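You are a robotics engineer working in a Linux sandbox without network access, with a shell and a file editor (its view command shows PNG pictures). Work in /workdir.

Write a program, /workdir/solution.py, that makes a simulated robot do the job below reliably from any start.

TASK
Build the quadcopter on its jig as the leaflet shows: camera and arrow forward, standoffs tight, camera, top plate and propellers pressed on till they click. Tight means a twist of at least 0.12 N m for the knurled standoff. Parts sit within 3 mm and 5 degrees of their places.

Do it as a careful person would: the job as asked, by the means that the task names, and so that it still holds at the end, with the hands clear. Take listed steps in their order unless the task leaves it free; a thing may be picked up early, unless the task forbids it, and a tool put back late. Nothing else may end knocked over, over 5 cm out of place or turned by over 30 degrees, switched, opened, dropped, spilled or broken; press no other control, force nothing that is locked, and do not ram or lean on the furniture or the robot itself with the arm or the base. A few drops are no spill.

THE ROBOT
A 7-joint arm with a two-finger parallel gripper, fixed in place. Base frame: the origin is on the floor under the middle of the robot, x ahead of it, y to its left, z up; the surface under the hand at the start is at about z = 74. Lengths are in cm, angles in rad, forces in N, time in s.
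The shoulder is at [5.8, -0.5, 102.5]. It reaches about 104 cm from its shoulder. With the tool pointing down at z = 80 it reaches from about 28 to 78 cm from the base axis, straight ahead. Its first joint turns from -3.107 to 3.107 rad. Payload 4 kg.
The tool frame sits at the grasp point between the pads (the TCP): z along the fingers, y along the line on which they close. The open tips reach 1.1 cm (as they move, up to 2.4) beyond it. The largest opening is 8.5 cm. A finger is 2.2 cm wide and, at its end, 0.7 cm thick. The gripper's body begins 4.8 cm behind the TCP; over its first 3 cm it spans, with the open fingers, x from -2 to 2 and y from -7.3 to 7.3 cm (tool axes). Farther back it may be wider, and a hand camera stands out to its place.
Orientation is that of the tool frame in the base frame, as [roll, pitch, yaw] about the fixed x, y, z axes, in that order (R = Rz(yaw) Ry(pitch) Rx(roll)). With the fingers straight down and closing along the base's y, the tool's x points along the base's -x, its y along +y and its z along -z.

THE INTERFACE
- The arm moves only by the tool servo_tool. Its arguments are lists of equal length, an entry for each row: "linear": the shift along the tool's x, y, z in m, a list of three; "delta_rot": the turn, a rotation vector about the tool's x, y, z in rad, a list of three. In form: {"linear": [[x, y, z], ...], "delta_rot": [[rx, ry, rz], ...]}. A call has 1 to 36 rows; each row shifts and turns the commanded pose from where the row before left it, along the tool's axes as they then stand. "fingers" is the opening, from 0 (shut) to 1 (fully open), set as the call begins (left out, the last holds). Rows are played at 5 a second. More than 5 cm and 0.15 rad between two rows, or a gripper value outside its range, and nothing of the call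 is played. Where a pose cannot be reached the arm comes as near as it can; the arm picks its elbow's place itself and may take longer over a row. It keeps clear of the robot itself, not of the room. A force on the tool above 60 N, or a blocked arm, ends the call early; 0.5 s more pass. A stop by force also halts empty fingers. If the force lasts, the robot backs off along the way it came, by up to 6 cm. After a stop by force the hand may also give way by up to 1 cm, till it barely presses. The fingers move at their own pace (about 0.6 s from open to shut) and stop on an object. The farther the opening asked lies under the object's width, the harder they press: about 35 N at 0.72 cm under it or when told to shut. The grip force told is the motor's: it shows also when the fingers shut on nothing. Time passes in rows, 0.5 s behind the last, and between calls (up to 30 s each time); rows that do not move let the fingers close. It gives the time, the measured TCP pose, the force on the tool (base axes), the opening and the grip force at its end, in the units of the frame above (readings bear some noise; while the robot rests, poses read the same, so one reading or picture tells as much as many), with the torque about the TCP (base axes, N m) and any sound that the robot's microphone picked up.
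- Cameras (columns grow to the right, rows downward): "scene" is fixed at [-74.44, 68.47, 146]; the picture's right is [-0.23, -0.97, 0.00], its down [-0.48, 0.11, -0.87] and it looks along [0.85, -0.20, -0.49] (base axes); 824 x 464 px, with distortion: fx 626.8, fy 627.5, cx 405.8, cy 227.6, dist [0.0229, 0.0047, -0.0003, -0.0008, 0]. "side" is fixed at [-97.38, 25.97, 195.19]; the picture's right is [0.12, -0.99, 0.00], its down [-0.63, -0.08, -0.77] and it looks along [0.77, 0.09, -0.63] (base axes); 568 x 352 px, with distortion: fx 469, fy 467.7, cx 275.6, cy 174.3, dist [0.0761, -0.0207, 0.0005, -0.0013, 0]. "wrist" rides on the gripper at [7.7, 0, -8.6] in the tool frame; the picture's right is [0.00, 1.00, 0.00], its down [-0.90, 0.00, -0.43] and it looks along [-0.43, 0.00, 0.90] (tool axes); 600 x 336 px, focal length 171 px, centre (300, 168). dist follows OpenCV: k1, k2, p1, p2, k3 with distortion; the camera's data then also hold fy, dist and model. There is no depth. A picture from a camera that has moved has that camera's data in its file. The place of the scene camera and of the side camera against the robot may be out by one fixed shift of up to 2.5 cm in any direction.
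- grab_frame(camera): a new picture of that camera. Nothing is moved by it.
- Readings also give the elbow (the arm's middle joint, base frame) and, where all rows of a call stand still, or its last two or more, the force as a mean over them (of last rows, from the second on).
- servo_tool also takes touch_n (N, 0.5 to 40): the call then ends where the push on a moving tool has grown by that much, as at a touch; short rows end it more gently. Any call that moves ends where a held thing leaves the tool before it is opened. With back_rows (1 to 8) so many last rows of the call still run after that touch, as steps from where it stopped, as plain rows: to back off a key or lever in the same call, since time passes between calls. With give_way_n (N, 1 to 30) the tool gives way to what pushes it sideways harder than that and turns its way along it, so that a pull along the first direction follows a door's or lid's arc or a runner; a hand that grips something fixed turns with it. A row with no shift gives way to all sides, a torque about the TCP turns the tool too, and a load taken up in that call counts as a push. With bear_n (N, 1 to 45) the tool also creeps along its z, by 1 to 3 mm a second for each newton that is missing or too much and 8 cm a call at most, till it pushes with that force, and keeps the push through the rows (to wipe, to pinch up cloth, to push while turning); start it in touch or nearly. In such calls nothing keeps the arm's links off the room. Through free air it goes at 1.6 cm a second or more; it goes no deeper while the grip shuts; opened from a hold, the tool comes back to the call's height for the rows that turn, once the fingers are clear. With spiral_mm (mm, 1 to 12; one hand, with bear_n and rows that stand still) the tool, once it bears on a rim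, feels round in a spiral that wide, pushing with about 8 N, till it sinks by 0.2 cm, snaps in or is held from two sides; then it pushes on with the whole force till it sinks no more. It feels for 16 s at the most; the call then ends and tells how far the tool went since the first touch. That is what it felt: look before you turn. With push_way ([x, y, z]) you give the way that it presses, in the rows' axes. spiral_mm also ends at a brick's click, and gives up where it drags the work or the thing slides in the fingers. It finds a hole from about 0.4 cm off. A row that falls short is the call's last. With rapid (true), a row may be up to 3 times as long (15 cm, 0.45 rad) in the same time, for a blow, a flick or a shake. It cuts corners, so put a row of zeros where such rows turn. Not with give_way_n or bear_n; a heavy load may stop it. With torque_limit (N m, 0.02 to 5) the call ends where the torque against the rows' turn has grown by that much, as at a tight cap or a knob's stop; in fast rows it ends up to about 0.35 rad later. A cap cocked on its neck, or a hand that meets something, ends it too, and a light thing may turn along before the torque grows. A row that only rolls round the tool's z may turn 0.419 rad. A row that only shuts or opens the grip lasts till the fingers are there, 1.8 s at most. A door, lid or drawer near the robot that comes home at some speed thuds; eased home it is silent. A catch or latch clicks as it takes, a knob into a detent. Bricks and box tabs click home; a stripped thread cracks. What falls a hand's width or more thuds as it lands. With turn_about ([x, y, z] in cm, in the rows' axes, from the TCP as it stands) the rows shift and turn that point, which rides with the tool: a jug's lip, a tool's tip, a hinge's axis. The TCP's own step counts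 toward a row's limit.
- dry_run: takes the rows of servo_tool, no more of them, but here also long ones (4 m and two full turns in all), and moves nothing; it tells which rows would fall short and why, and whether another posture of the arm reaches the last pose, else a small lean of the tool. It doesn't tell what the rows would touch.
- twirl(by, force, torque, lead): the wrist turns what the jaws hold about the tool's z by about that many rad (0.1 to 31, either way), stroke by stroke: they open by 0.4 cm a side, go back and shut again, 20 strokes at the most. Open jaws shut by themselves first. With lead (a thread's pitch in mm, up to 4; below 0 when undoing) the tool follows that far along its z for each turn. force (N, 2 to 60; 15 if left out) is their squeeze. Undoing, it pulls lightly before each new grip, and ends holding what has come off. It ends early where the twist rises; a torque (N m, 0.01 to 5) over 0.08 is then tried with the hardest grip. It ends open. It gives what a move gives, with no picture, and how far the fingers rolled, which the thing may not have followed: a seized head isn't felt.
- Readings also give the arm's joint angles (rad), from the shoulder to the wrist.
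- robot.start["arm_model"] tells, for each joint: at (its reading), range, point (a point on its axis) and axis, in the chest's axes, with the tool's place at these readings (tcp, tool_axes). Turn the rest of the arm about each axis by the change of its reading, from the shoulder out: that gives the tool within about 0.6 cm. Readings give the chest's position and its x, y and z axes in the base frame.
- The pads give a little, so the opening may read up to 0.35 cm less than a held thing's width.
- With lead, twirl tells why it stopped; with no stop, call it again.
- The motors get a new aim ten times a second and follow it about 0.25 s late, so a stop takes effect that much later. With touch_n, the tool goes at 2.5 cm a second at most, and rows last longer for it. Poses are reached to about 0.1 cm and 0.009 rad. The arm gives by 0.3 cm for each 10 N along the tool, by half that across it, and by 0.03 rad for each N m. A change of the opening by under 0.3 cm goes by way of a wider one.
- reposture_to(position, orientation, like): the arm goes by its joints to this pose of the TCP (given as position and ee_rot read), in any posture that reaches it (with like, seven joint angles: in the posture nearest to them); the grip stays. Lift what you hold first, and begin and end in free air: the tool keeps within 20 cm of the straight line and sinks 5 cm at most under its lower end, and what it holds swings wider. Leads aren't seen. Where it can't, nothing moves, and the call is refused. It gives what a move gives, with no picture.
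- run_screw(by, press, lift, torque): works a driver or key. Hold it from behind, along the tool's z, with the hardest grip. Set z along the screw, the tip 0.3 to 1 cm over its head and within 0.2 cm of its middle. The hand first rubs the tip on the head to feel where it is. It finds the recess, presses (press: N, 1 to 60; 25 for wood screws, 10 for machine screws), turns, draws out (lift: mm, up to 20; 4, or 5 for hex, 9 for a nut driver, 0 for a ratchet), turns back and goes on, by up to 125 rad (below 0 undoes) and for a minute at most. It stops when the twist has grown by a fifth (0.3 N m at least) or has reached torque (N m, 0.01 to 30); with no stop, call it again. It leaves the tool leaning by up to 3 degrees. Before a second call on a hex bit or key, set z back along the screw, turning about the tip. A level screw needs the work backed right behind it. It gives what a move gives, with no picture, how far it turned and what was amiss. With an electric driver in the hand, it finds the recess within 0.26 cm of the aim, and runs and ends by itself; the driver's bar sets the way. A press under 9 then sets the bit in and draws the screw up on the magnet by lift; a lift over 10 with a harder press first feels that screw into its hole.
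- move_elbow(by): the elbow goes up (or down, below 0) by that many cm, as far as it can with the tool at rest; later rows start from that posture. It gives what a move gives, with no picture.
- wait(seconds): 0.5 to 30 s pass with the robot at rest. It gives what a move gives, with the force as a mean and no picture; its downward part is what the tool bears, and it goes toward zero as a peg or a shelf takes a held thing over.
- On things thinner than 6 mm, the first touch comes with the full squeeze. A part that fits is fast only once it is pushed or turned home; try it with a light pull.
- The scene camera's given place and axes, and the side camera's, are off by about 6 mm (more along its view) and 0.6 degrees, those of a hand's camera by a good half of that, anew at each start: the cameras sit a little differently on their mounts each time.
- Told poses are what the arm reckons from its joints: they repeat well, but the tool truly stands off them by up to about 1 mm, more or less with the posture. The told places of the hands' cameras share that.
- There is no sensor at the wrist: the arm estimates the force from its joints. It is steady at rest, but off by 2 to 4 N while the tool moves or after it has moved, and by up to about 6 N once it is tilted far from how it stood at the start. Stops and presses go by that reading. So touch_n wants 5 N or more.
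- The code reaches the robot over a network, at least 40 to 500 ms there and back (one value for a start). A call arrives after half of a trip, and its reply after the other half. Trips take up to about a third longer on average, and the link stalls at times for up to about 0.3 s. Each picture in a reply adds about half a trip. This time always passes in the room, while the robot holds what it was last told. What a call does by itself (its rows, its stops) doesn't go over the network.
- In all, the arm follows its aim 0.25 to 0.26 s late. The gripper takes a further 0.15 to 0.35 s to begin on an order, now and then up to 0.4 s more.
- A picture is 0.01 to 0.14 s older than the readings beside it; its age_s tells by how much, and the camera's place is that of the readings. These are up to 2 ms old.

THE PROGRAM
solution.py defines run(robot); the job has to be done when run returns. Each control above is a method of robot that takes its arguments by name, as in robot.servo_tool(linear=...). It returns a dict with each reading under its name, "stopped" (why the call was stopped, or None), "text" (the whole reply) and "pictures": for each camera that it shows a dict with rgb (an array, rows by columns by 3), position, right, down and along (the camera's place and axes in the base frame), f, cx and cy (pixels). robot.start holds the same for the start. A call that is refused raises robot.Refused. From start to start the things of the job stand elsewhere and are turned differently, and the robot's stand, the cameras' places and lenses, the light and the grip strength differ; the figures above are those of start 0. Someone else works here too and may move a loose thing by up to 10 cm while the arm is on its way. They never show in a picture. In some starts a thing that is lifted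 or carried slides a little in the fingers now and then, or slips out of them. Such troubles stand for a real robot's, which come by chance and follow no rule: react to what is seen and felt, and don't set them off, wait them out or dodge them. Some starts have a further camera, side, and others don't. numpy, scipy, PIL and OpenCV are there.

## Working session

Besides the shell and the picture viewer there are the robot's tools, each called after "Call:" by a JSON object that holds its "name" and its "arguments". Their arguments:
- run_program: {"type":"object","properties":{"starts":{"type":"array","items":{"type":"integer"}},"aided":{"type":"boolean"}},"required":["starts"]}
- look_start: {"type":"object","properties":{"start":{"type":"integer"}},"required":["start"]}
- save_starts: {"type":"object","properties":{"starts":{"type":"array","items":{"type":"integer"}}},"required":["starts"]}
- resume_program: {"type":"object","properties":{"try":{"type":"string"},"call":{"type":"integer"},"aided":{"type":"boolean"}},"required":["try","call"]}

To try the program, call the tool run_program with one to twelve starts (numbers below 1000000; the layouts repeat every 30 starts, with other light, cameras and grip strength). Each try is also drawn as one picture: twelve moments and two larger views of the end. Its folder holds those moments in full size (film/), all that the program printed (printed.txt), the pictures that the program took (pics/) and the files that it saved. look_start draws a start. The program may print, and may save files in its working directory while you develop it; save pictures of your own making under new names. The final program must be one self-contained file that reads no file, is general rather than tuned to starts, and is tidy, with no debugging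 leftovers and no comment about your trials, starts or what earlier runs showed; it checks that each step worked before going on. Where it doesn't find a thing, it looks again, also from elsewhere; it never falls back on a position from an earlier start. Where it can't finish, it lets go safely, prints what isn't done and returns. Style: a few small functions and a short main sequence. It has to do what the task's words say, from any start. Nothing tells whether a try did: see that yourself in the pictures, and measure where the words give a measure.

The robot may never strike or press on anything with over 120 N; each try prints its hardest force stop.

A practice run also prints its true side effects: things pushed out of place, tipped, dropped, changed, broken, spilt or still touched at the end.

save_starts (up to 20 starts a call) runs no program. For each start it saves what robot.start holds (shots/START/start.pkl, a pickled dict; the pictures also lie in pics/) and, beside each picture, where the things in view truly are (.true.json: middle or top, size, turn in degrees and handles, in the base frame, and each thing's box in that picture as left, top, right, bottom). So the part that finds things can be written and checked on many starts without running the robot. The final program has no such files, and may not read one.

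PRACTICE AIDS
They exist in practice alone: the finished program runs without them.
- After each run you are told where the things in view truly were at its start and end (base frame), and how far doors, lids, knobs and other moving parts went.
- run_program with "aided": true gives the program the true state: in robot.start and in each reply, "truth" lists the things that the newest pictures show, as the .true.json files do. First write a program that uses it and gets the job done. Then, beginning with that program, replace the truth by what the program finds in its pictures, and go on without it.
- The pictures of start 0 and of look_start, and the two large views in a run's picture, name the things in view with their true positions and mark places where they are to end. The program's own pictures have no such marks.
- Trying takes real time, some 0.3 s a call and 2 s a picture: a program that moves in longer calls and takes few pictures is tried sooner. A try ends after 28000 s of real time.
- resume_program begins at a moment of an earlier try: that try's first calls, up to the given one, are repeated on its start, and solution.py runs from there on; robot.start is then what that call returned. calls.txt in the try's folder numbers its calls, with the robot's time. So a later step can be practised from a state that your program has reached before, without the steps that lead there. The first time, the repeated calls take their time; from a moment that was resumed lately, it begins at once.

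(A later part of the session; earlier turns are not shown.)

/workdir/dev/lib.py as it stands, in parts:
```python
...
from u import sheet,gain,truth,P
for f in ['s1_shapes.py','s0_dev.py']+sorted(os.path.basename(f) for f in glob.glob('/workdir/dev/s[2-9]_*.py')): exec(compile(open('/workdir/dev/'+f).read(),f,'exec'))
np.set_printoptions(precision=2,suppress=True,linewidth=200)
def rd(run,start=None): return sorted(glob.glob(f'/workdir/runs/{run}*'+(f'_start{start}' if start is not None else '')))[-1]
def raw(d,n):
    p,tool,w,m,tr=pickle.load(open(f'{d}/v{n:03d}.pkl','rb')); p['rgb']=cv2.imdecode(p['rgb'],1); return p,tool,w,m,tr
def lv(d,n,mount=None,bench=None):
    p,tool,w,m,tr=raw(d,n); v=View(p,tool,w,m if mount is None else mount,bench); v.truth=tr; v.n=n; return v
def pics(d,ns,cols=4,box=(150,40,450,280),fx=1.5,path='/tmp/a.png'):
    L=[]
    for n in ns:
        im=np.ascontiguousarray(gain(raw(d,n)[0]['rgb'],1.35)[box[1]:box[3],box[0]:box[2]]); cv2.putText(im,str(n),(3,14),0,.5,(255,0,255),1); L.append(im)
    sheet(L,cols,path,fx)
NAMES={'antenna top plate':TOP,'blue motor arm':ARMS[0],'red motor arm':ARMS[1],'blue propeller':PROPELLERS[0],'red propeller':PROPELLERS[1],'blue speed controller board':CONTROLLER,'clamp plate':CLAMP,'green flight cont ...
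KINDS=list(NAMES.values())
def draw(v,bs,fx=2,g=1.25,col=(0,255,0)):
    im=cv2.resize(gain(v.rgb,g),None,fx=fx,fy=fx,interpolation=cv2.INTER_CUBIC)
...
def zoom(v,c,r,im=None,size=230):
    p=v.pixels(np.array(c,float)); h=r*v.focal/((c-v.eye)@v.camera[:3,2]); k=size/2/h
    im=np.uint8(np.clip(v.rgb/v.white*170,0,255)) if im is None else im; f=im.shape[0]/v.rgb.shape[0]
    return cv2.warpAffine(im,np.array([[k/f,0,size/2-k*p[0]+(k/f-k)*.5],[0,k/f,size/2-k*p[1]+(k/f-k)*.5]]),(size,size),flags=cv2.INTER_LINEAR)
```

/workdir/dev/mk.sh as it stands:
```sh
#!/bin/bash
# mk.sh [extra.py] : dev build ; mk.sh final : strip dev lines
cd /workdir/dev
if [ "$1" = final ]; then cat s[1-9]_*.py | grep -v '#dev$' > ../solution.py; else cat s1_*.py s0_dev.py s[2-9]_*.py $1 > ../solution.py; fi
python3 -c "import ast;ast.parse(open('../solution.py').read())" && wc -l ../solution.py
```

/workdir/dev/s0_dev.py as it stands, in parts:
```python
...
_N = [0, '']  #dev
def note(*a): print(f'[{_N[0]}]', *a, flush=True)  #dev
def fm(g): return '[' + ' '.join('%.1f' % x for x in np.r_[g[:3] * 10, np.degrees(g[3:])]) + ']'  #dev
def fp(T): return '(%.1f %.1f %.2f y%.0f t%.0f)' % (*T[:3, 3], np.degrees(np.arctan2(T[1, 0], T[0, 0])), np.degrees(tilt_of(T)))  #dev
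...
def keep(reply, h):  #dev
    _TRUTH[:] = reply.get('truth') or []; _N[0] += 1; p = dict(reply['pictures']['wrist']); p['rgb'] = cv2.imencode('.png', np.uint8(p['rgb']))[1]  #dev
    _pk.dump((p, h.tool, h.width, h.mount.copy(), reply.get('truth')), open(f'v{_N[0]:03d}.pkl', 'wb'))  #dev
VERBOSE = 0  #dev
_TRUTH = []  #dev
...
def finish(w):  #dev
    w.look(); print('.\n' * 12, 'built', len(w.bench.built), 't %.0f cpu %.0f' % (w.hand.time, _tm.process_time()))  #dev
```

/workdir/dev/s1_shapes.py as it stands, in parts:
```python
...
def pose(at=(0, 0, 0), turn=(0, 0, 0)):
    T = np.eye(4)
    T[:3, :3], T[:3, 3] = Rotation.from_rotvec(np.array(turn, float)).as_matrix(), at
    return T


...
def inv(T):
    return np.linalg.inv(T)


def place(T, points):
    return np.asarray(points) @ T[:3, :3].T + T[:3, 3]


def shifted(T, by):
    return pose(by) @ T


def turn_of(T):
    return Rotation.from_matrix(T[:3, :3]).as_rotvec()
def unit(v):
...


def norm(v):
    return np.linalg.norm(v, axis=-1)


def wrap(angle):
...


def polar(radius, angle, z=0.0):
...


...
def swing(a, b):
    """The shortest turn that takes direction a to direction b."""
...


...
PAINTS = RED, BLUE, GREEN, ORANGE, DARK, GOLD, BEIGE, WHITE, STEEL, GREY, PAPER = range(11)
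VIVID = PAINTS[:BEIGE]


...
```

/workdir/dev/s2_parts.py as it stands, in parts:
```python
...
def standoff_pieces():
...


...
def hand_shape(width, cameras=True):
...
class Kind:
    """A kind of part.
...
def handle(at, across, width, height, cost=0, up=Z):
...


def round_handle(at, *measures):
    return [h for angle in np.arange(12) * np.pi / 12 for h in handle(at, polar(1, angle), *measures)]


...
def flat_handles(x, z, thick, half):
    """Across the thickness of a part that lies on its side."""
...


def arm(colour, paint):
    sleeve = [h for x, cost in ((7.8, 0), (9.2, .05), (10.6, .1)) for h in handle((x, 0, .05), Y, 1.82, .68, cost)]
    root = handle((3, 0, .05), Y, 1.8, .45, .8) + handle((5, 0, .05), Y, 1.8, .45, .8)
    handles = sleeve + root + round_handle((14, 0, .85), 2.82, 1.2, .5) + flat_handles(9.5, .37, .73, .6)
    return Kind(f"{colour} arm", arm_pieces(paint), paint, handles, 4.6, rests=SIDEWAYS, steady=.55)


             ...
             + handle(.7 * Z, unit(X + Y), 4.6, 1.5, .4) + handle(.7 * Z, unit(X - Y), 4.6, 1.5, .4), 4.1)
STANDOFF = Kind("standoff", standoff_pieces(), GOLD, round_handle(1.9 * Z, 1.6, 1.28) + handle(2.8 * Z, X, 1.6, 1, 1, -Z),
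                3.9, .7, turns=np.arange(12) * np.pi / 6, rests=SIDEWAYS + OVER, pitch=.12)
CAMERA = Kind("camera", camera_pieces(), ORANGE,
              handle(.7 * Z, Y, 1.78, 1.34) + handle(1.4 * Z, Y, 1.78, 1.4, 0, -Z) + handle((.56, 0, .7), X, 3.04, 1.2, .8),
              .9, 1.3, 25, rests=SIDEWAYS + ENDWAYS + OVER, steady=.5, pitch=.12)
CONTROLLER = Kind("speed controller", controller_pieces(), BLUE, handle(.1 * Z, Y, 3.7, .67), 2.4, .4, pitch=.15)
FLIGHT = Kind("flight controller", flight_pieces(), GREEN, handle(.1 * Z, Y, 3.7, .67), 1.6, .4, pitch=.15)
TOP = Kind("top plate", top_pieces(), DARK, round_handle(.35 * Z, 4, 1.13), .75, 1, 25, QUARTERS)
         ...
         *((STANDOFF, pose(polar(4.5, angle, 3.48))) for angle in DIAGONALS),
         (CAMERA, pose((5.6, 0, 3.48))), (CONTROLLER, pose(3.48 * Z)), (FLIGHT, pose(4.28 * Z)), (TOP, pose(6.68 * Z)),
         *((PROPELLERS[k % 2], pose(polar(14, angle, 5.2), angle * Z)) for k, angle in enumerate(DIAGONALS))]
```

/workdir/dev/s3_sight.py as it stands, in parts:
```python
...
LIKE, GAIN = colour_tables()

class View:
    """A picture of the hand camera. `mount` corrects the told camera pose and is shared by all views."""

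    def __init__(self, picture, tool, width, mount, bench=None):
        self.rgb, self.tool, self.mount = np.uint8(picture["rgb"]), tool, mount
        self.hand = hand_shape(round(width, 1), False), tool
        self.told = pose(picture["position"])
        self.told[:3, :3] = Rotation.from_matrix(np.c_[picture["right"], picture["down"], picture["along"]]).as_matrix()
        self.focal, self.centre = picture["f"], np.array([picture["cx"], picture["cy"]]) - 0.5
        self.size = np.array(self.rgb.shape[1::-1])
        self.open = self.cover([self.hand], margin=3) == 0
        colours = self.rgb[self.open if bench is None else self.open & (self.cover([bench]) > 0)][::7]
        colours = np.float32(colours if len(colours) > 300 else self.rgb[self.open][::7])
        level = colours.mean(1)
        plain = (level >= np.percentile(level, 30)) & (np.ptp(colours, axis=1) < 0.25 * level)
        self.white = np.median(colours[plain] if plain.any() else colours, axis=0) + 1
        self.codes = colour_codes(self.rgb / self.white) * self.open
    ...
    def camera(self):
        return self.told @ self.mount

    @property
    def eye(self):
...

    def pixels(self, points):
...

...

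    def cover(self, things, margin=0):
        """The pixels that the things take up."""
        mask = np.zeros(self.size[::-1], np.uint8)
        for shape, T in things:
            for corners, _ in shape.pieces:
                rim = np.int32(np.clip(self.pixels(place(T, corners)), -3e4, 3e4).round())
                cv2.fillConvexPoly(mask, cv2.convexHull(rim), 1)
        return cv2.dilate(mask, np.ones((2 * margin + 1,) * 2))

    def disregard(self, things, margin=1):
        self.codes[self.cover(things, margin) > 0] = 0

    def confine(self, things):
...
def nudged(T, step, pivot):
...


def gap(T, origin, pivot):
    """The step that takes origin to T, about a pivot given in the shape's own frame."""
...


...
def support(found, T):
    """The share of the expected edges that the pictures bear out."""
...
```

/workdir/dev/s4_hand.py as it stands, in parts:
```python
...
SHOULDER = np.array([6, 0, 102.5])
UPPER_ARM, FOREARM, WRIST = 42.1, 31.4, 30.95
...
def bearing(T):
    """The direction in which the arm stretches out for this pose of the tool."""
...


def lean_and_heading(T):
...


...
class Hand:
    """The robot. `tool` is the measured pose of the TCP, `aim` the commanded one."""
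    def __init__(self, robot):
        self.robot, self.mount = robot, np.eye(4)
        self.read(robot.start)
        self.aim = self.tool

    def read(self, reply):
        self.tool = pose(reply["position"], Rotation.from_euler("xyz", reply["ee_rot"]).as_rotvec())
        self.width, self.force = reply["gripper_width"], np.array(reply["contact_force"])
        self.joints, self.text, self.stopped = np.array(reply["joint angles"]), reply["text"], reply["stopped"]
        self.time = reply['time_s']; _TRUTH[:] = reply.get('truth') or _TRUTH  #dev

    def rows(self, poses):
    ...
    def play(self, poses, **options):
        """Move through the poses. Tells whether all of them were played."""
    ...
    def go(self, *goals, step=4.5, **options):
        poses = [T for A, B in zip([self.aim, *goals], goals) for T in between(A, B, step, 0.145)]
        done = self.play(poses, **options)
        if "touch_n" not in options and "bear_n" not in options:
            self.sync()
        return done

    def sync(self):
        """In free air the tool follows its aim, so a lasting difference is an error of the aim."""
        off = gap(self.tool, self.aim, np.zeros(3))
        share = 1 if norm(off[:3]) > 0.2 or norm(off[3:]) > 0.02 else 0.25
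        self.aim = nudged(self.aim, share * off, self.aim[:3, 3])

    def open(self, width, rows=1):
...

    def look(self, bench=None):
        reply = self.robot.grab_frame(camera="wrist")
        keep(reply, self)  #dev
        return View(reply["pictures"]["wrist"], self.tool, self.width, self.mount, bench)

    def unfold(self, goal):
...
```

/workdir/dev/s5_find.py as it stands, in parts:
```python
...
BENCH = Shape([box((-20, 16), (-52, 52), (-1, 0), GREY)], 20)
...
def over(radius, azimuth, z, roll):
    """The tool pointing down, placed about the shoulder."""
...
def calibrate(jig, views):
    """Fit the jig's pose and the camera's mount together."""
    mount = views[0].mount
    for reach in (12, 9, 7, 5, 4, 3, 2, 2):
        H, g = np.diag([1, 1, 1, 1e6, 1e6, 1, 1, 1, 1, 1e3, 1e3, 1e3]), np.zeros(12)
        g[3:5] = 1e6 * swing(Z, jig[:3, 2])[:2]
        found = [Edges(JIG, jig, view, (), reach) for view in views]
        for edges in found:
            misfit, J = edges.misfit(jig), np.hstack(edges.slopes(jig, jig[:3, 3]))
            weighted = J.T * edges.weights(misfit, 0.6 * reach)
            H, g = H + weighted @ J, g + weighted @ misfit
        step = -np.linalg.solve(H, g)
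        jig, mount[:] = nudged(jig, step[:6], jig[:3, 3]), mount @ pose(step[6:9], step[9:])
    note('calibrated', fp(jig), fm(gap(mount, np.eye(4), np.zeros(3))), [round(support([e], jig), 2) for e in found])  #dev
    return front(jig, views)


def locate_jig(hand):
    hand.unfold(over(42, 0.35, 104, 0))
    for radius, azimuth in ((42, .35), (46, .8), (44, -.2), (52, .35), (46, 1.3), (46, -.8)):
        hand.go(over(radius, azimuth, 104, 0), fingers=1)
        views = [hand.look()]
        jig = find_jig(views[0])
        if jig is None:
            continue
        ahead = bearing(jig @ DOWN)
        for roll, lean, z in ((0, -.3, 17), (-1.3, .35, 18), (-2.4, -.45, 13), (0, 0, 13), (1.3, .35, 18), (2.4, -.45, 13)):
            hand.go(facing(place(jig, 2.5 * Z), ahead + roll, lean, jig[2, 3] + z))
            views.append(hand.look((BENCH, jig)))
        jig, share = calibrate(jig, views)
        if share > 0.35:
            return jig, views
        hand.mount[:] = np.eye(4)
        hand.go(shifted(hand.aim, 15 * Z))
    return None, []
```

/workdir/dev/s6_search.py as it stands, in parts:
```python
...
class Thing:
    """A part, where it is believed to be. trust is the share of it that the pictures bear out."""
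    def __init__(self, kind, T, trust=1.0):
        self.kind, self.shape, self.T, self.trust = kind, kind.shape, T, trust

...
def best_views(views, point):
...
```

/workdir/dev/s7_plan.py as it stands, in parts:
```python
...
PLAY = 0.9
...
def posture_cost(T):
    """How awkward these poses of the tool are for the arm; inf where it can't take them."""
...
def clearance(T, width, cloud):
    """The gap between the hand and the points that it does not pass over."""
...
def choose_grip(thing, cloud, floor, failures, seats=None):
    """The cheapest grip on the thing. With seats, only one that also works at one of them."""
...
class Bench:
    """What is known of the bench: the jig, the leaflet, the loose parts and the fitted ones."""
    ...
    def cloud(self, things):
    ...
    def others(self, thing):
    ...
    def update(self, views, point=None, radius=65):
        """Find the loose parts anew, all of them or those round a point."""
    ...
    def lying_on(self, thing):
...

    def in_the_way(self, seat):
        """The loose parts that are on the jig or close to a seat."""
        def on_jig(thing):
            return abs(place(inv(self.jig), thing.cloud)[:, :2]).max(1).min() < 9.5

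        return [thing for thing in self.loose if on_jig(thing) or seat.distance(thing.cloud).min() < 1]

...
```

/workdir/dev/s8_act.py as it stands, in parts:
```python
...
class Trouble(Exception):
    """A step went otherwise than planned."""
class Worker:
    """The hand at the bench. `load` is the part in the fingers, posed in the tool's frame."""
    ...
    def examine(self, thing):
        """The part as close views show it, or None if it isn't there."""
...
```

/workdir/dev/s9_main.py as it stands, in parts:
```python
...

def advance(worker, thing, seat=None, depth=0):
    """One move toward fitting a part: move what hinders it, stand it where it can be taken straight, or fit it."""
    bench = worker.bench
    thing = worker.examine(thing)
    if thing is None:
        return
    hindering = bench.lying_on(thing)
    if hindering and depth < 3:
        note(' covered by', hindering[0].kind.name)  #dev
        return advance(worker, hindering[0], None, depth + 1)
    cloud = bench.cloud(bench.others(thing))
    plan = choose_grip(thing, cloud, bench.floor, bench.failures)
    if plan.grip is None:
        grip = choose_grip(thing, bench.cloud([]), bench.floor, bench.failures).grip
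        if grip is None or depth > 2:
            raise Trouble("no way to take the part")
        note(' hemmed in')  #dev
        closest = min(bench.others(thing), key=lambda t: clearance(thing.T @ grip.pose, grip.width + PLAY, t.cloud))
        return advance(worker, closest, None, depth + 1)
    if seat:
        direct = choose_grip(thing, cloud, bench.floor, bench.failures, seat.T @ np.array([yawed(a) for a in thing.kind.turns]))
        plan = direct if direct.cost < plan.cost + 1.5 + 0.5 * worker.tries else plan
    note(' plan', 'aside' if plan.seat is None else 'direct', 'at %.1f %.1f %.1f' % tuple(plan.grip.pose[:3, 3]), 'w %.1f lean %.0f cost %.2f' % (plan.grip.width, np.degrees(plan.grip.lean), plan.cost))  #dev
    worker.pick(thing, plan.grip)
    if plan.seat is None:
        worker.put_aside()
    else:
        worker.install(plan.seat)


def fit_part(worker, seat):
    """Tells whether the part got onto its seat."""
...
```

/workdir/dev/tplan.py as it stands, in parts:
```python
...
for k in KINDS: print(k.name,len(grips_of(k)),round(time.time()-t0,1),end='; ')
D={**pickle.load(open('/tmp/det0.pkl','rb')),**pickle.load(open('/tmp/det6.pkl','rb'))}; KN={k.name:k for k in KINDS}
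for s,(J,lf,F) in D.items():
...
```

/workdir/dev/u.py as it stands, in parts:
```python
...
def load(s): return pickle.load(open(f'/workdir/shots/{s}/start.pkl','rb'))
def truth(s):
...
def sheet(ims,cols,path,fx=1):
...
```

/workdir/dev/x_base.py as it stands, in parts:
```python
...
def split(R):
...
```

```bash
cd /workdir/dev && python3 - <<'E'
import re
def sub(f,a,b,n=1):
    s=open(f).read(); assert s.count(a)>=1,(f,a); open(f,'w').write(s.replace(a,b) if n==0 else s.replace(a,b,n))
# ---- camera tied to the tool
sub('s3_sight.py','''class View:
    """A picture of the hand camera. `mount` corrects the told camera pose and is shared by all views."""

    def __init__(self, picture, tool, width, mount, bench=None):
        self.rgb, self.tool, self.mount = np.uint8(picture["rgb"]), tool, mount
        self.hand = hand_shape(round(width, 1), False), tool
        self.told = pose(picture["position"])
        self.told[:3, :3] = Rotation.from_matrix(np.c_[picture["right"], picture["down"], picture["along"]]).as_matrix()
''','''def told_pose(picture):
    axes = np.c_[picture["right"], picture["down"], picture["along"]]
    return pose(picture["position"], Rotation.from_matrix(axes).as_rotvec())


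class Mount:
    """How the hand camera sits. Its told pose is `on_tool` once it is shifted by `shift`; `error` is what remains."""

    def __init__(self, on_tool):
        self.on_tool, self.shift, self.error = on_tool, np.zeros(3), np.eye(4)

    def tie(self, views):
        """Make the camera's told poses agree with the tool's."""
        A = np.vstack([np.c_[view.reading[:3, :3], -np.eye(3)[:, :2]] for view in views])
        b = np.concatenate([(view.told - view.reading)[:3, 3] for view in views])
        at, self.shift[:2] = np.split(np.linalg.lstsq(A, b, rcond=None)[0], [3])
        turns = Rotation.from_matrix([(inv(view.reading) @ view.told)[:3, :3] for view in views])
        self.on_tool = pose(at, turns.mean().as_rotvec())


class View:
    """A picture of the hand camera."""

    def __init__(self, picture, reading, width, mount, bench=None):
        self.rgb, self.told, self.reading, self.mount = np.uint8(picture["rgb"]), told_pose(picture), reading, mount
        self.tool = shifted(self.told, mount.shift) @ inv(mount.on_tool)
        self.hand = hand_shape(round(width, 1), False), self.tool
''')
sub('s3_sight.py','return self.told @ self.mount\n','return shifted(self.told, self.mount.shift) @ self.mount.error\n')
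sub('s3_sight.py','''    def cover(self, things, margin=0):
        """The pixels that the things take up."""
        mask = np.zeros(self.size[::-1], np.uint8)
        for shape, T in things:
            for corners, _ in shape.pieces:
                rim = np.int32(np.clip(self.pixels(place(T, corners)), -3e4, 3e4).round())
                cv2.fillConvexPoly(mask, cv2.convexHull(rim), 1)
        return cv2.dilate(mask, np.ones((2 * margin + 1,) * 2))

    def disregard(self, things, margin=1):
        self.codes[self.cover(things, margin) > 0] = 0
''','''    def cover(self, things, margin=0, paints=PAINTS):
        """The pixels that the things' pieces of these paints take up."""
        mask = np.zeros(self.size[::-1], np.uint8)
        for shape, T in things:
            for corners in (corners for corners, paint in shape.pieces if paint in paints):
                rim = np.int32(np.clip(self.pixels(place(T, corners)), -3e4, 3e4).round())
                cv2.fillConvexPoly(mask, cv2.convexHull(rim), 1)
        return cv2.dilate(mask, np.ones((2 * margin + 1,) * 2))

    def disregard(self, things):
        """Leave out what the things explain. Bright colours on their dark pieces belong to something else."""
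        bright = LIKE[BRIGHT].max(0)[self.codes] > 0.5
        self.codes[(self.cover(things, 1, [*BRIGHT, PAPER]) > 0) | (self.cover(things, 1) > bright)] = 0
''')
sub('s1_shapes.py','VIVID = PAINTS[:BEIGE]\n','VIVID, BRIGHT = PAINTS[:BEIGE], [RED, BLUE, GREEN, ORANGE, GOLD]\n')
sub('s1_shapes.py','''def shifted(T, by):
    return pose(by) @ T
''','''def shifted(T, by):
    T = T.copy()
    T[..., :3, 3] += by
    return T
''')
sub('s5_find.py','''    mount = views[0].mount
''','''    mount = views[0].mount
    mount.tie(views)
''')
sub('s5_find.py','''        jig, mount[:] = nudged(jig, step[:6], jig[:3, 3]), mount @ pose(step[6:9], step[9:])
    note('calibrated', fp(jig), fm(gap(mount, np.eye(4), np.zeros(3))), [round(support([e], jig), 2) for e in found])  #dev''','''        jig, mount.error = nudged(jig, step[:6], jig[:3, 3]), mount.error @ pose(step[6:9], step[9:])
    note('calibrated', fp(jig), fm(gap(mount.error, np.eye(4), np.zeros(3))), (mount.shift * 10).round(1), np.round([support([e], jig) for e in found], 2))  #dev''')
sub('s5_find.py','hand.mount[:] = np.eye(4)','hand.mount.error = np.eye(4)')
sub('s4_hand.py','''        self.robot, self.mount = robot, np.eye(4)
        self.read(robot.start)
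        self.aim = self.tool
''','''        self.robot, self.clicks = robot, 0
        self.read(robot.start)
        self.aim, self.mount = self.tool, Mount(inv(self.tool) @ told_pose(robot.start["pictures"]["wrist"]))
''')
sub('s4_hand.py','''        self.time = reply['time_s']; _TRUTH[:] = reply.get('truth') or _TRUTH  #dev
''','''        self.clicks += any(sound in self.text for sound in ("snap", "click"))
        self.time = reply['time_s']; _TRUTH[:] = reply.get('truth') or _TRUTH; heard(self)  #dev
''')
sub('s4_hand.py','''        done = self.play(poses, **options)
        if "touch_n" not in options and "bear_n" not in options:
            self.sync()
        return done

    def sync(self):
        """In free air the tool follows its aim, so a lasting difference is an error of the aim."""
        off = gap(self.tool, self.aim, np.zeros(3))
        share = 1 if norm(off[:3]) > 0.2 or norm(off[3:]) > 0.02 else 0.25
        self.aim = nudged(self.aim, share * off, self.aim[:3, 3])
''','''        done = self.play(poses, **options)
        if "touch_n" not in options and norm((self.tool - self.aim)[:3, 3]) > 0.2:
            self.aim = self.tool
        return done
''')
sub('s4_hand.py','''        reply = self.robot.grab_frame(camera="wrist")
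        keep(reply, self)  #dev
        return View(reply["pictures"]["wrist"], self.tool, self.width, self.mount, bench)
''','''        """Take a picture. It is taken in free air, where the tool is at its aim."""
        reply = self.robot.grab_frame(camera="wrist")
        keep(reply, self)  #dev
        view = View(reply["pictures"]["wrist"], self.tool, self.width, self.mount, bench)
        self.aim = self.tool = view.tool
        return view
''')
sub('s0_dev.py',"_pk.dump((p, h.tool, h.width, h.mount.copy(), reply.get('truth')), open(f'v{_N[0]:03d}.pkl', 'wb'))  #dev",
"""_pk.dump((p, h.tool, h.width, dict(vars(h.mount)), reply.get('truth'), state()), open(f'v{_N[0]:03d}.pkl', 'wb'))  #dev
_W = []  #dev
def state():  #dev
    if not _W: return None  #dev
    w = _W[0]; b = w.bench; f = lambda L: [(t.kind.name, t.T, t.trust) for t in L]  #dev
    return dict(jig=b.jig, leaflet=b.leaflet, loose=f(b.loose), built=f(b.built), load=f([w.load] if w.load else []), width=w.grip_width, time=w.hand.time)  #dev
def heard(h):  #dev
    for l in h.text.split('\\n'):  #dev
        if l.startswith('heard'): note('  ~', l[:60], 't %.1f' % h.time)  #dev""")
sub('lib.py',"p,tool,w,m,tr=pickle.load(open(f'{d}/v{n:03d}.pkl','rb'));","p,tool,w,m,tr,*st=pickle.load(open(f'{d}/v{n:03d}.pkl','rb')); p['state']=st[0] if st else None;")
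sub('lib.py',"p,tool,w,m,tr=raw(d,n); v=View(p,tool,w,m if mount is None else mount,bench); v.truth=tr; v.n=n; return v",
"""p,tool,w,m,tr=raw(d,n)
    if mount is None:
        mount=Mount(inv(tool)@told_pose(p))
        if isinstance(m,dict): vars(mount).update(m)
        else: mount.error=m
    st=p['state']; v=View(p,tool,w,mount,bench or (st and (BENCH,st['jig']))); v.truth=tr; v.n=n; v.state=st; return v
def things(L): return [Thing(next(k for k in KINDS if k.name==n),T,t) for n,T,t in L]
def bench_of(st):
    b=Bench(st['jig'],st['leaflet']); b.loose=things(st['loose']); b.built=things(st['built']); return b""")
# ---- seats, handles
sub('s2_parts.py','''(CAMERA, pose((5.6, 0, 3.48))), (CONTROLLER, pose(3.48 * Z)), (FLIGHT, pose(4.28 * Z)), (TOP, pose(6.68 * Z)),''',
 '''(CAMERA, pose((5.6, 0, 3.6))), (CONTROLLER, pose(3.55 * Z)), (FLIGHT, pose(4.35 * Z)), (TOP, pose(6.72 * Z)),''')
sub('s2_parts.py','polar(14, angle, 5.2)','polar(14, angle, 5.25)')
sub('s2_parts.py','''STANDOFF = Kind("standoff", standoff_pieces(), GOLD, round_handle(1.9 * Z, 1.6, 1.28) + handle(2.8 * Z, X, 1.6, 1, 1, -Z),
''','''STANDOFF = Kind("standoff", standoff_pieces(), GOLD,
                round_handle(1.9 * Z, 1.6, 1.28) + round_handle(3 * Z, 1.6, 1.15, 1, -Z) + flat_handles(0, 1.59, 3.18, .55),
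''')
sub('s2_parts.py','''    return [h for angle in np.arange(12) * np.pi / 12 for h in handle(at, polar(1, angle), *measures)]''','''    return [h for angle in np.arange(12) * np.pi / 12 for h in handle(at, polar(1, angle), *measures)]''')
E
grep -n "shifted(" s*.py | grep -v "def shifted" | wc -l
```

```text
26
```

```bash
cd /workdir/dev && python3 - <<'E'
def sub(f,a,b):
    s=open(f).read(); assert s.count(a)==1,(f,a,s.count(a)); open(f,'w').write(s.replace(a,b))
sub('s0_dev.py',"def note(*a): print(f'[{_N[0]}]', *a, flush=True)  #dev","_LOG = ['log.txt']  #dev\ndef note(*a): print(f'[{_N[0]}]', *a, file=open(_LOG[0], 'a'))  #dev")
sub('s0_dev.py',"print(('.' * 99 + '\\n') * 0, 'built'","print('built'")
sub('lib.py',"np.set_printoptions","_LOG[0]='/dev/stdout'\nnp.set_printoptions")
E
cat > tfake.py <<'E'
# control-flow test with a kinematic fake robot and perfect sight
from lib import *
import lib,warnings; warnings.simplefilter('ignore')
D={**pickle.load(open('/tmp/det0.pkl','rb')),**pickle.load(open('/tmp/det6.pkl','rb'))}
pic,tool0,*_=raw(rd('011',3),30); K=inv(tool0)@told_pose(pic)
class Fake:
    class Refused(Exception): pass
    def __init__(s): s.T=over(45,.3,100,0); s.w=8.5; s.t=0; s.worker=None; s.bad=Counter(); s.start=s.reply(); s.start['pictures']=s.grab_frame('wrist')['pictures']
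    def reply(s,text=''): return dict(position=s.T[:3,3].tolist(),ee_rot=Rotation.from_matrix(s.T[:3,:3]).as_euler('xyz'),gripper_width=s.w,contact_force=[0,0,0],text=text,stopped=None,time_s=s.t,**{'joint angles':[0]*7})
    def servo_tool(s,linear,delta_rot,fingers=None,**k):
        assert 0<len(linear)<=36
        if fingers is not None: s.w=fingers*8.5 or s.next_w
        w=s.worker; cl=w.bench.cloud(w.bench.loose if w.load else [])
        for l,r in zip(linear,delta_rot):
            assert norm(np.array(l))<.05 and norm(np.array(r))<.15,(l,r)
            s.T=s.T@pose(np.array(l)*100,r); s.t+=.2
            if not np.isfinite(posture_cost(s.T)): s.bad['reach']+=1
            if clearance(s.T,s.w,cl)<-.05: s.bad['hit']+=1
        s.t+=.7; return s.reply('heard: snap' if 'bear_n' in k else '')
    def twirl(s,**k): return s.reply('rose to the torque')
    def grab_frame(s,camera):
        C=s.T@K; return dict(pictures=dict(wrist={**pic,'position':C[:3,3],'right':C[:3,0],'down':C[:3,1],'along':C[:3,2]}))
lib.keep=lambda *a:0; lib.fit=lambda sh,T,*a,**k:(T,.9); lib.evidence=lambda *a:(np.ones(1),np.ones(1)); lib.report=lambda b:0
def upd(b,views,point=None,radius=65):
    for t in b.loose:
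        if t.trust==.6:
            r=t.kind.rest_of(t.T); t.T=grounded(nudged(t.T,np.r_[0,0,0,swing(t.T[:3,:3]@r[2,:3],Z)],t.middle),t.shape,b.floor); t.trust=1
    return [t for t in b.loose if point is not None and norm(t.middle-point)<radius]
Bench.update=upd
g0=Worker.grasp
def grasp(w,thing,grip): w.hand.robot.next_w=grip.width; g0(w,thing,grip)
Worker.grasp=grasp
for s in map(int,sys.argv[1:]):
    J,lf,F=D[s]; log=[]; lib.note=lambda *a:log.append(' '.join(map(str,a)))
    r=Fake(); b=Bench(J,lf); b.loose=things(F); w=r.worker=Worker(Hand(r),b); t0=time.time(); out=[]
    for seat in b.airframe:
        if not any(t.kind is seat.kind for t in b.loose): b.built.append(seat); out.append('(no %s)'%seat.kind.name); continue
        n=len(log); ok=fit_part(w,seat)
        out.append(seat.kind.name.split()[-1][:3]+''.join('a' if 'plan aside' in l else '!'+l[3:22] if l[:2]=='!!' else '' for l in log[n:])+('' if ok else ' FAIL')+(str(dict(r.bad)) if r.bad else '')); r.bad.clear()
        if not ok: break
    print(s,'t %.0f cpu %.0f'%(r.t,time.time()-t0),*out)
E
ls /tmp/det*.pkl; (timeout 550 python3 tfake.py 0 1 2 3 4 5 & timeout 550 python3 tfake.py 6 7 8 9 14 19; wait)
```

```text
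/tmp/det.pkl
/tmp/det0.pkl
/tmp/det6.pkl
0 t 705 cpu 6 plaaaa{'reach': 7} arm arma arm arm pla sta sta staa staa{'reach': 3} cam con (no flight controller) pla pro pro pro pro
1 t 658 cpu 4 plaaa arm arm arm arm pla{'reach': 1} sta sta sta staa cama con con{'reach': 1} pla pro pro pro pro
2 t 719 cpu 4 plaaaa arm arma arm arm pla sta sta staa sta cam con con pla pro proa pro pro
3 t 635 cpu 4 plaaa arm arm arm arm pla sta sta sta sta cama con con pla pro pro pro pro
4 t 658 cpu 4 plaaa arm arm arm arm plaa sta sta sta sta cam con cona pla pro pro pro pro
5 t 558 cpu 3 plaa arm arm arm arm pla sta sta sta sta cam con (no flight controller) pla pro pro pro pro
6 t 689 cpu 6 plaaaa arm arm arm arm pla sta staa sta staa cam con con pla pro pro pro pro
7 t 686 cpu 4 plaaaa arm arm arm arm pla sta staa staa sta cam con con pla pro pro pro pro
8 t 646 cpu 4 plaaa arm arm{'hit': 1} arm arm pla sta sta sta staaaa{'reach': 2} cam con (no flight controller) (no top plate) pro pro pro pro
9 t 616 cpu 3 plaa arm arm arm arm pla sta sta staa staa cam con con pla pro pro pro pro
14 t 655 cpu 4 plaaa arm arm arma arm pla sta staa sta sta cam con con pla pro pro pro pro
19 t 280 cpu 4 plaaa!no way to take the !no way to take the !no way to take the !no way to take the !no way to take the !no way to take the !no way to take the !no way to take the !no way to take the !no way to take the !no way to take the !no way to take the  FAIL
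```

```bash
cd /workdir/dev && sed -i 's/^    print(s,.t %.0f cpu/    if os.environ.get("V"): print("\\n".join(log[-int(os.environ["V"]):]))\n&/' tfake.py && V=200 python3 tfake.py 19 | head -36 | cut -c1-150
```

```text
== bottom plate t 0 cpu 2
 fit red arm (-5.4 -5.1 0.46 y79 t0) sup 0.90 
 plan aside at 10.6 -0.0 2.5 w 1.8 lean 0 cost 0.43
 hover col 1.00 sup 0.34 n 201
 fit red arm (-5.4 -5.1 0.46 y79 t0) sup 0.90 
 shut 1.82 of 1.82 [0 0 0]
 held [-0.0 -0.0 0.0 -0.0 0.0 -0.0] sup 0.90 w 1.82 
 held [0.0 -0.0 -0.0 0.0 0.0 0.0] sup 0.90 w 1.82 
 aside (13.0 40.8 -0.00 y-146 t0) [0.0 -0.0 -1.9 -0.0 0.0 0.0] [0 0 0]
 fit red propeller (10.3 -2.1 0.59 y-53 t0) sup 0.90 
 plan aside at 0.0 -0.0 2.5 w 1.8 lean 0 cost 0.00
 hover col 1.00 sup 0.12 n 201
 fit red propeller (10.3 -2.1 0.59 y-53 t0) sup 0.90 
 shut 1.80 of 1.80 [0 0 0]
 held [0.0 0.0 0.0 -0.0 0.0 -0.0] sup 0.90 w 1.80 
 held [0.0 0.0 0.0 -0.0 -0.0 -0.0] sup 0.90 w 1.80 
 aside (14.0 -45.0 0.00 y41 t0) [-0.0 -0.0 -1.0 0.0 -0.0 0.0] [0 0 0]
 fit bottom plate (3.3 20.8 0.26 y61 t0) sup 0.90 
 covered by flight controller
 fit flight controller (8.7 25.0 1.27 y177 t0) sup 0.90 
 hemmed in
 fit bottom plate (3.3 20.8 0.26 y61 t0) sup 0.90 
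 covered by flight controller
 fit flight controller (8.7 25.0 1.27 y177 t0) sup 0.90 
!! no way to take the part 
look round [ 6. 19.  1.] [('blue p', 0.63), ('blue p', 0.6), ('speed ', 0.58), ('flight', 0.2), ('camera', 0.64), ('bottom', 0.75), ('red ar', 1.0)]
 fit bottom plate (3.3 20.8 0.26 y61 t0) sup 0.90 
 covered by flight controller
 fit flight controller (8.7 25.0 1.27 y177 t0) sup 0.90 
 hemmed in
 fit bottom plate (3.3 20.8 0.26 y61 t0) sup 0.90 
 covered by flight controller
 fit flight controller (8.7 25.0 1.27 y177 t0) sup 0.90 
!! no way to take the part 
look round [ 3. 22.  1.] [('blue p', 0.6), ('speed ', 0.58), ('flight', 0.2), ('camera', 0.64), ('clamp ', 0.79), ('bottom', 0.75), ('red ar', 1.0)]
 fit bottom plate (3.3 20.8 0.26 y61 t0) sup 0.90 
```

```bash
cd /workdir/dev && cat > t.py <<'E'
from lib import *
d=rd('010',19); J,M=pickle.load(open(d+'/jig.pkl','rb')); 
V=[]
for n in range(2,23):
    p,tool,w,m,tr=raw(d,n); mt=Mount(inv(tool)@told_pose(p)); mt.error=M; V.append(View(p,tool,w,mt,(BENCH,J)))
c=place(J,[6,23,1.5]); L=[zoom(v,c,9,size=400) for v in best_views(V,c)]
sheet(L,4,'/tmp/a.png',1)
for u in truth(19):
    q=place(inv(J),np.array(u['centre']))
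    if norm(q[:2]-[6,23])<12: print(u['name'],q.round(1),u.get('tilt'))
E
python3 t.py
```

```text
studded bottom plate [ 3.4 20.8  2.7] 3
blue speed controller board [ 7.5 18.3  1.8] 47
green flight controller board [ 8.8 25.   1.6] 0
```

View /tmp/a.png

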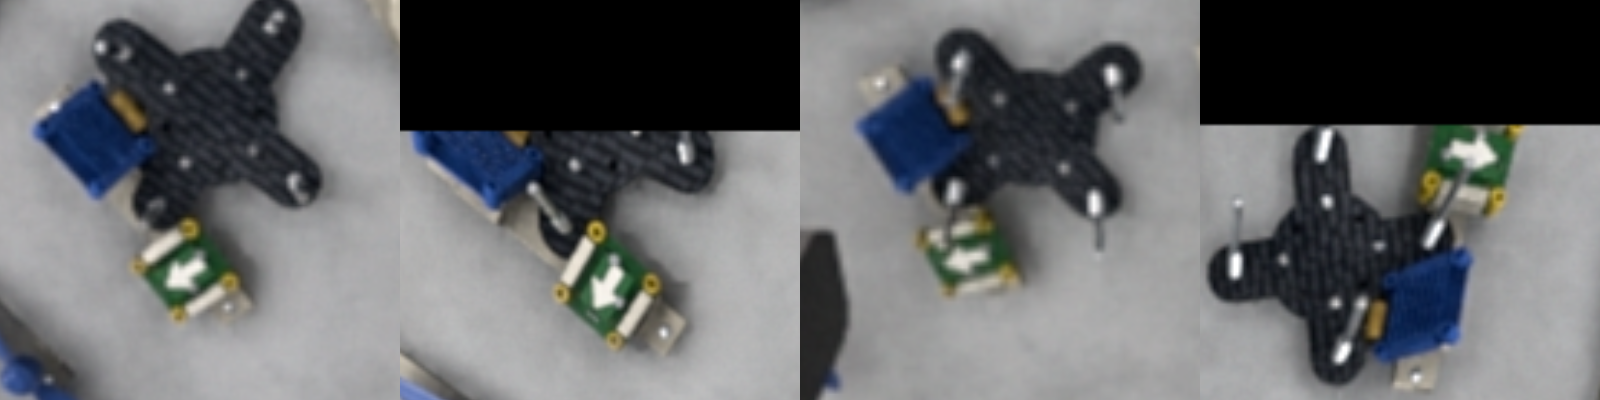

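```bash
cd /workdir/dev && python3 - <<'E'
def sub(f,a,b):
    s=open(f).read(); assert s.count(a)==1,(f,a,s.count(a)); open(f,'w').write(s.replace(a,b))
sub('s2_parts.py','''def arm(colour''','''def board_handles(back):
    corners = [h for side in (-1, 1) for h in handle(.1 * Z, unit(X + side * Y), 5, .65, 1)]
    return handle(.1 * Z, Y, 3.7, .67) + handle(((1.85 - back) / 2, 0, .05), X, 1.85 + back, .5, .8) + corners


def arm(colour''')
sub('s2_parts.py','BLUE, handle(.1 * Z, Y, 3.7, .67)','BLUE, board_handles(2.67)')
sub('s2_parts.py','GREEN, handle(.1 * Z, Y, 3.7, .67)','GREEN, board_handles(1.85)')
sub('s7_plan.py','''    def in_the_way(self''','''    def plan(self, thing, seats=None):
        return choose_grip(thing, self.cloud(self.others(thing)), self.floor, self.failures, seats)

    def first_to_move(self, thing, waiting=()):
        """The part that has to go first for this one to come free: itself, one on it, one beside it, or None."""
        hindering, free = self.lying_on(thing), self.plan(thing).grip is not None
        if not free and (grip := choose_grip(thing, self.cloud([]), self.floor, self.failures).grip):
            hindering += sorted(self.others(thing), key=lambda t: clearance(thing.T @ grip.pose, grip.width + PLAY, t.cloud))[:1]
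        for other in hindering:
            if other not in waiting and (first := self.first_to_move(other, (*waiting, thing))):
                return first
        return thing if free else None

    def in_the_way(self''')
s=open('s9_main.py').read(); i=s.index('def advance'); j=s.index("    note(' plan'")
open('s9_main.py','w').write(s[:i]+'''def advance(worker, thing, seat=None, urge=0):
    """One move toward fitting a part: move what hinders it, stand it where it can be taken straight, or fit it."""
    bench = worker.bench
    for _ in range(4):
        thing = worker.examine(thing)
        if thing is None:
            return
        first = bench.first_to_move(thing)
        if first is thing or first is None:
            break
        note(' first', first.kind.name)  #dev
        thing, seat = first, None
    if first is None or not thing.views:
        raise Trouble("no way to take the part")
    plan = bench.plan(thing)
    if seat:
        direct = bench.plan(thing, seat.T @ thing.kind.turns)
        plan = direct if direct.cost < plan.cost + 1.5 + urge else plan
'''+s[j:])
sub('s6_search.py','self.kind, self.shape, self.T, self.trust = kind, kind.shape, T, trust','self.kind, self.shape, self.T, self.trust, self.views = kind, kind.shape, T, trust, []')
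sub('tfake.py',"s.bad['reach']+=1","s.bad['reach']+=1; s.bad['%.1f'%wrap(lean_and_heading(s.T)[1]-bearing(s.T))+'/%.0f'%norm(place(s.T,-WRIST*Z)-SHOULDER)]+=1")
sub('tfake.py',"s.bad['hit']+=1","s.bad['hit %.2f %s %s'%(clearance(s.T,s.w,cl),fp(inv(w.bench.jig)@s.T),bool(w.load))]+=1")
E
(timeout 550 python3 tfake.py 0 1 2 3 4 5 & timeout 550 python3 tfake.py 6 7 8 9 14 19; wait)
```

```text
0 t 705 cpu 6 plaaaa{'reach': 7, '-0.1/73': 1, '-0.0/73': 1, '0.1/73': 1, '0.2/73': 4} arm arma arm arm pla sta sta staa staa{'reach': 3, '-0.5/71': 1, '-0.5/73': 2} cam con (no flight controller) pla pro pro pro pro
1 t 658 cpu 5 plaaa arm arm arm arm pla{'reach': 1, '-0.3/73': 1} sta sta sta staa cama con con{'reach': 1, '-2.2/73': 1} pla pro pro pro pro
2 t 719 cpu 5 plaaaa arm arma arm arm pla sta sta staa sta cam con con pla pro proa pro pro
3 t 635 cpu 4 plaaa arm arm arm arm pla sta sta sta sta cama con con pla pro pro pro pro
4 t 634 cpu 4 plaaa arm arm arm arm plaa sta sta sta sta cam con con{'hit -0.08 (-0.0 0.0 6.47 y90 t180) True': 1} pla pro pro pro pro
5 t 562 cpu 3 plaa arm arm arm arm pla sta sta sta sta cam con (no flight controller) pla pro pro pro pro
6 t 689 cpu 6 plaaaa arm arm arm arm pla sta staa sta staa cam con con pla pro pro pro pro
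7 t 679 cpu 5 plaaaa arm arm arm arm pla sta staa staa sta cam con con pla pro pro pro pro
8 t 646 cpu 5 plaaa arm arm{'hit -0.09 (-2.1 2.1 5.04 y135 t180) True': 1} arm arm pla sta sta sta staaaa{'reach': 2, '-2.2/73': 1, '-2.2/72': 1} cam con (no flight controller) (no top plate) pro pro pro pro
9 t 616 cpu 4 plaa arm arm arm arm pla sta sta staa staa cam con con pla pro pro pro pro
14 t 655 cpu 4 plaaa arm arm arma arm pla sta staa sta sta cam con con pla pro pro pro pro
19 t 624 cpu 4 plaaaa arm arm arm arm pla sta sta sta sta{'reach': 2, '1.2/72': 2} cam con{'reach': 4, '0.3/72': 2, '0.3/71': 1, '0.3/70': 1} con pla pro pro pro pro
```

```bash
cd /workdir/dev && ./mk.sh
```

```text
1760 ../solution.py
```

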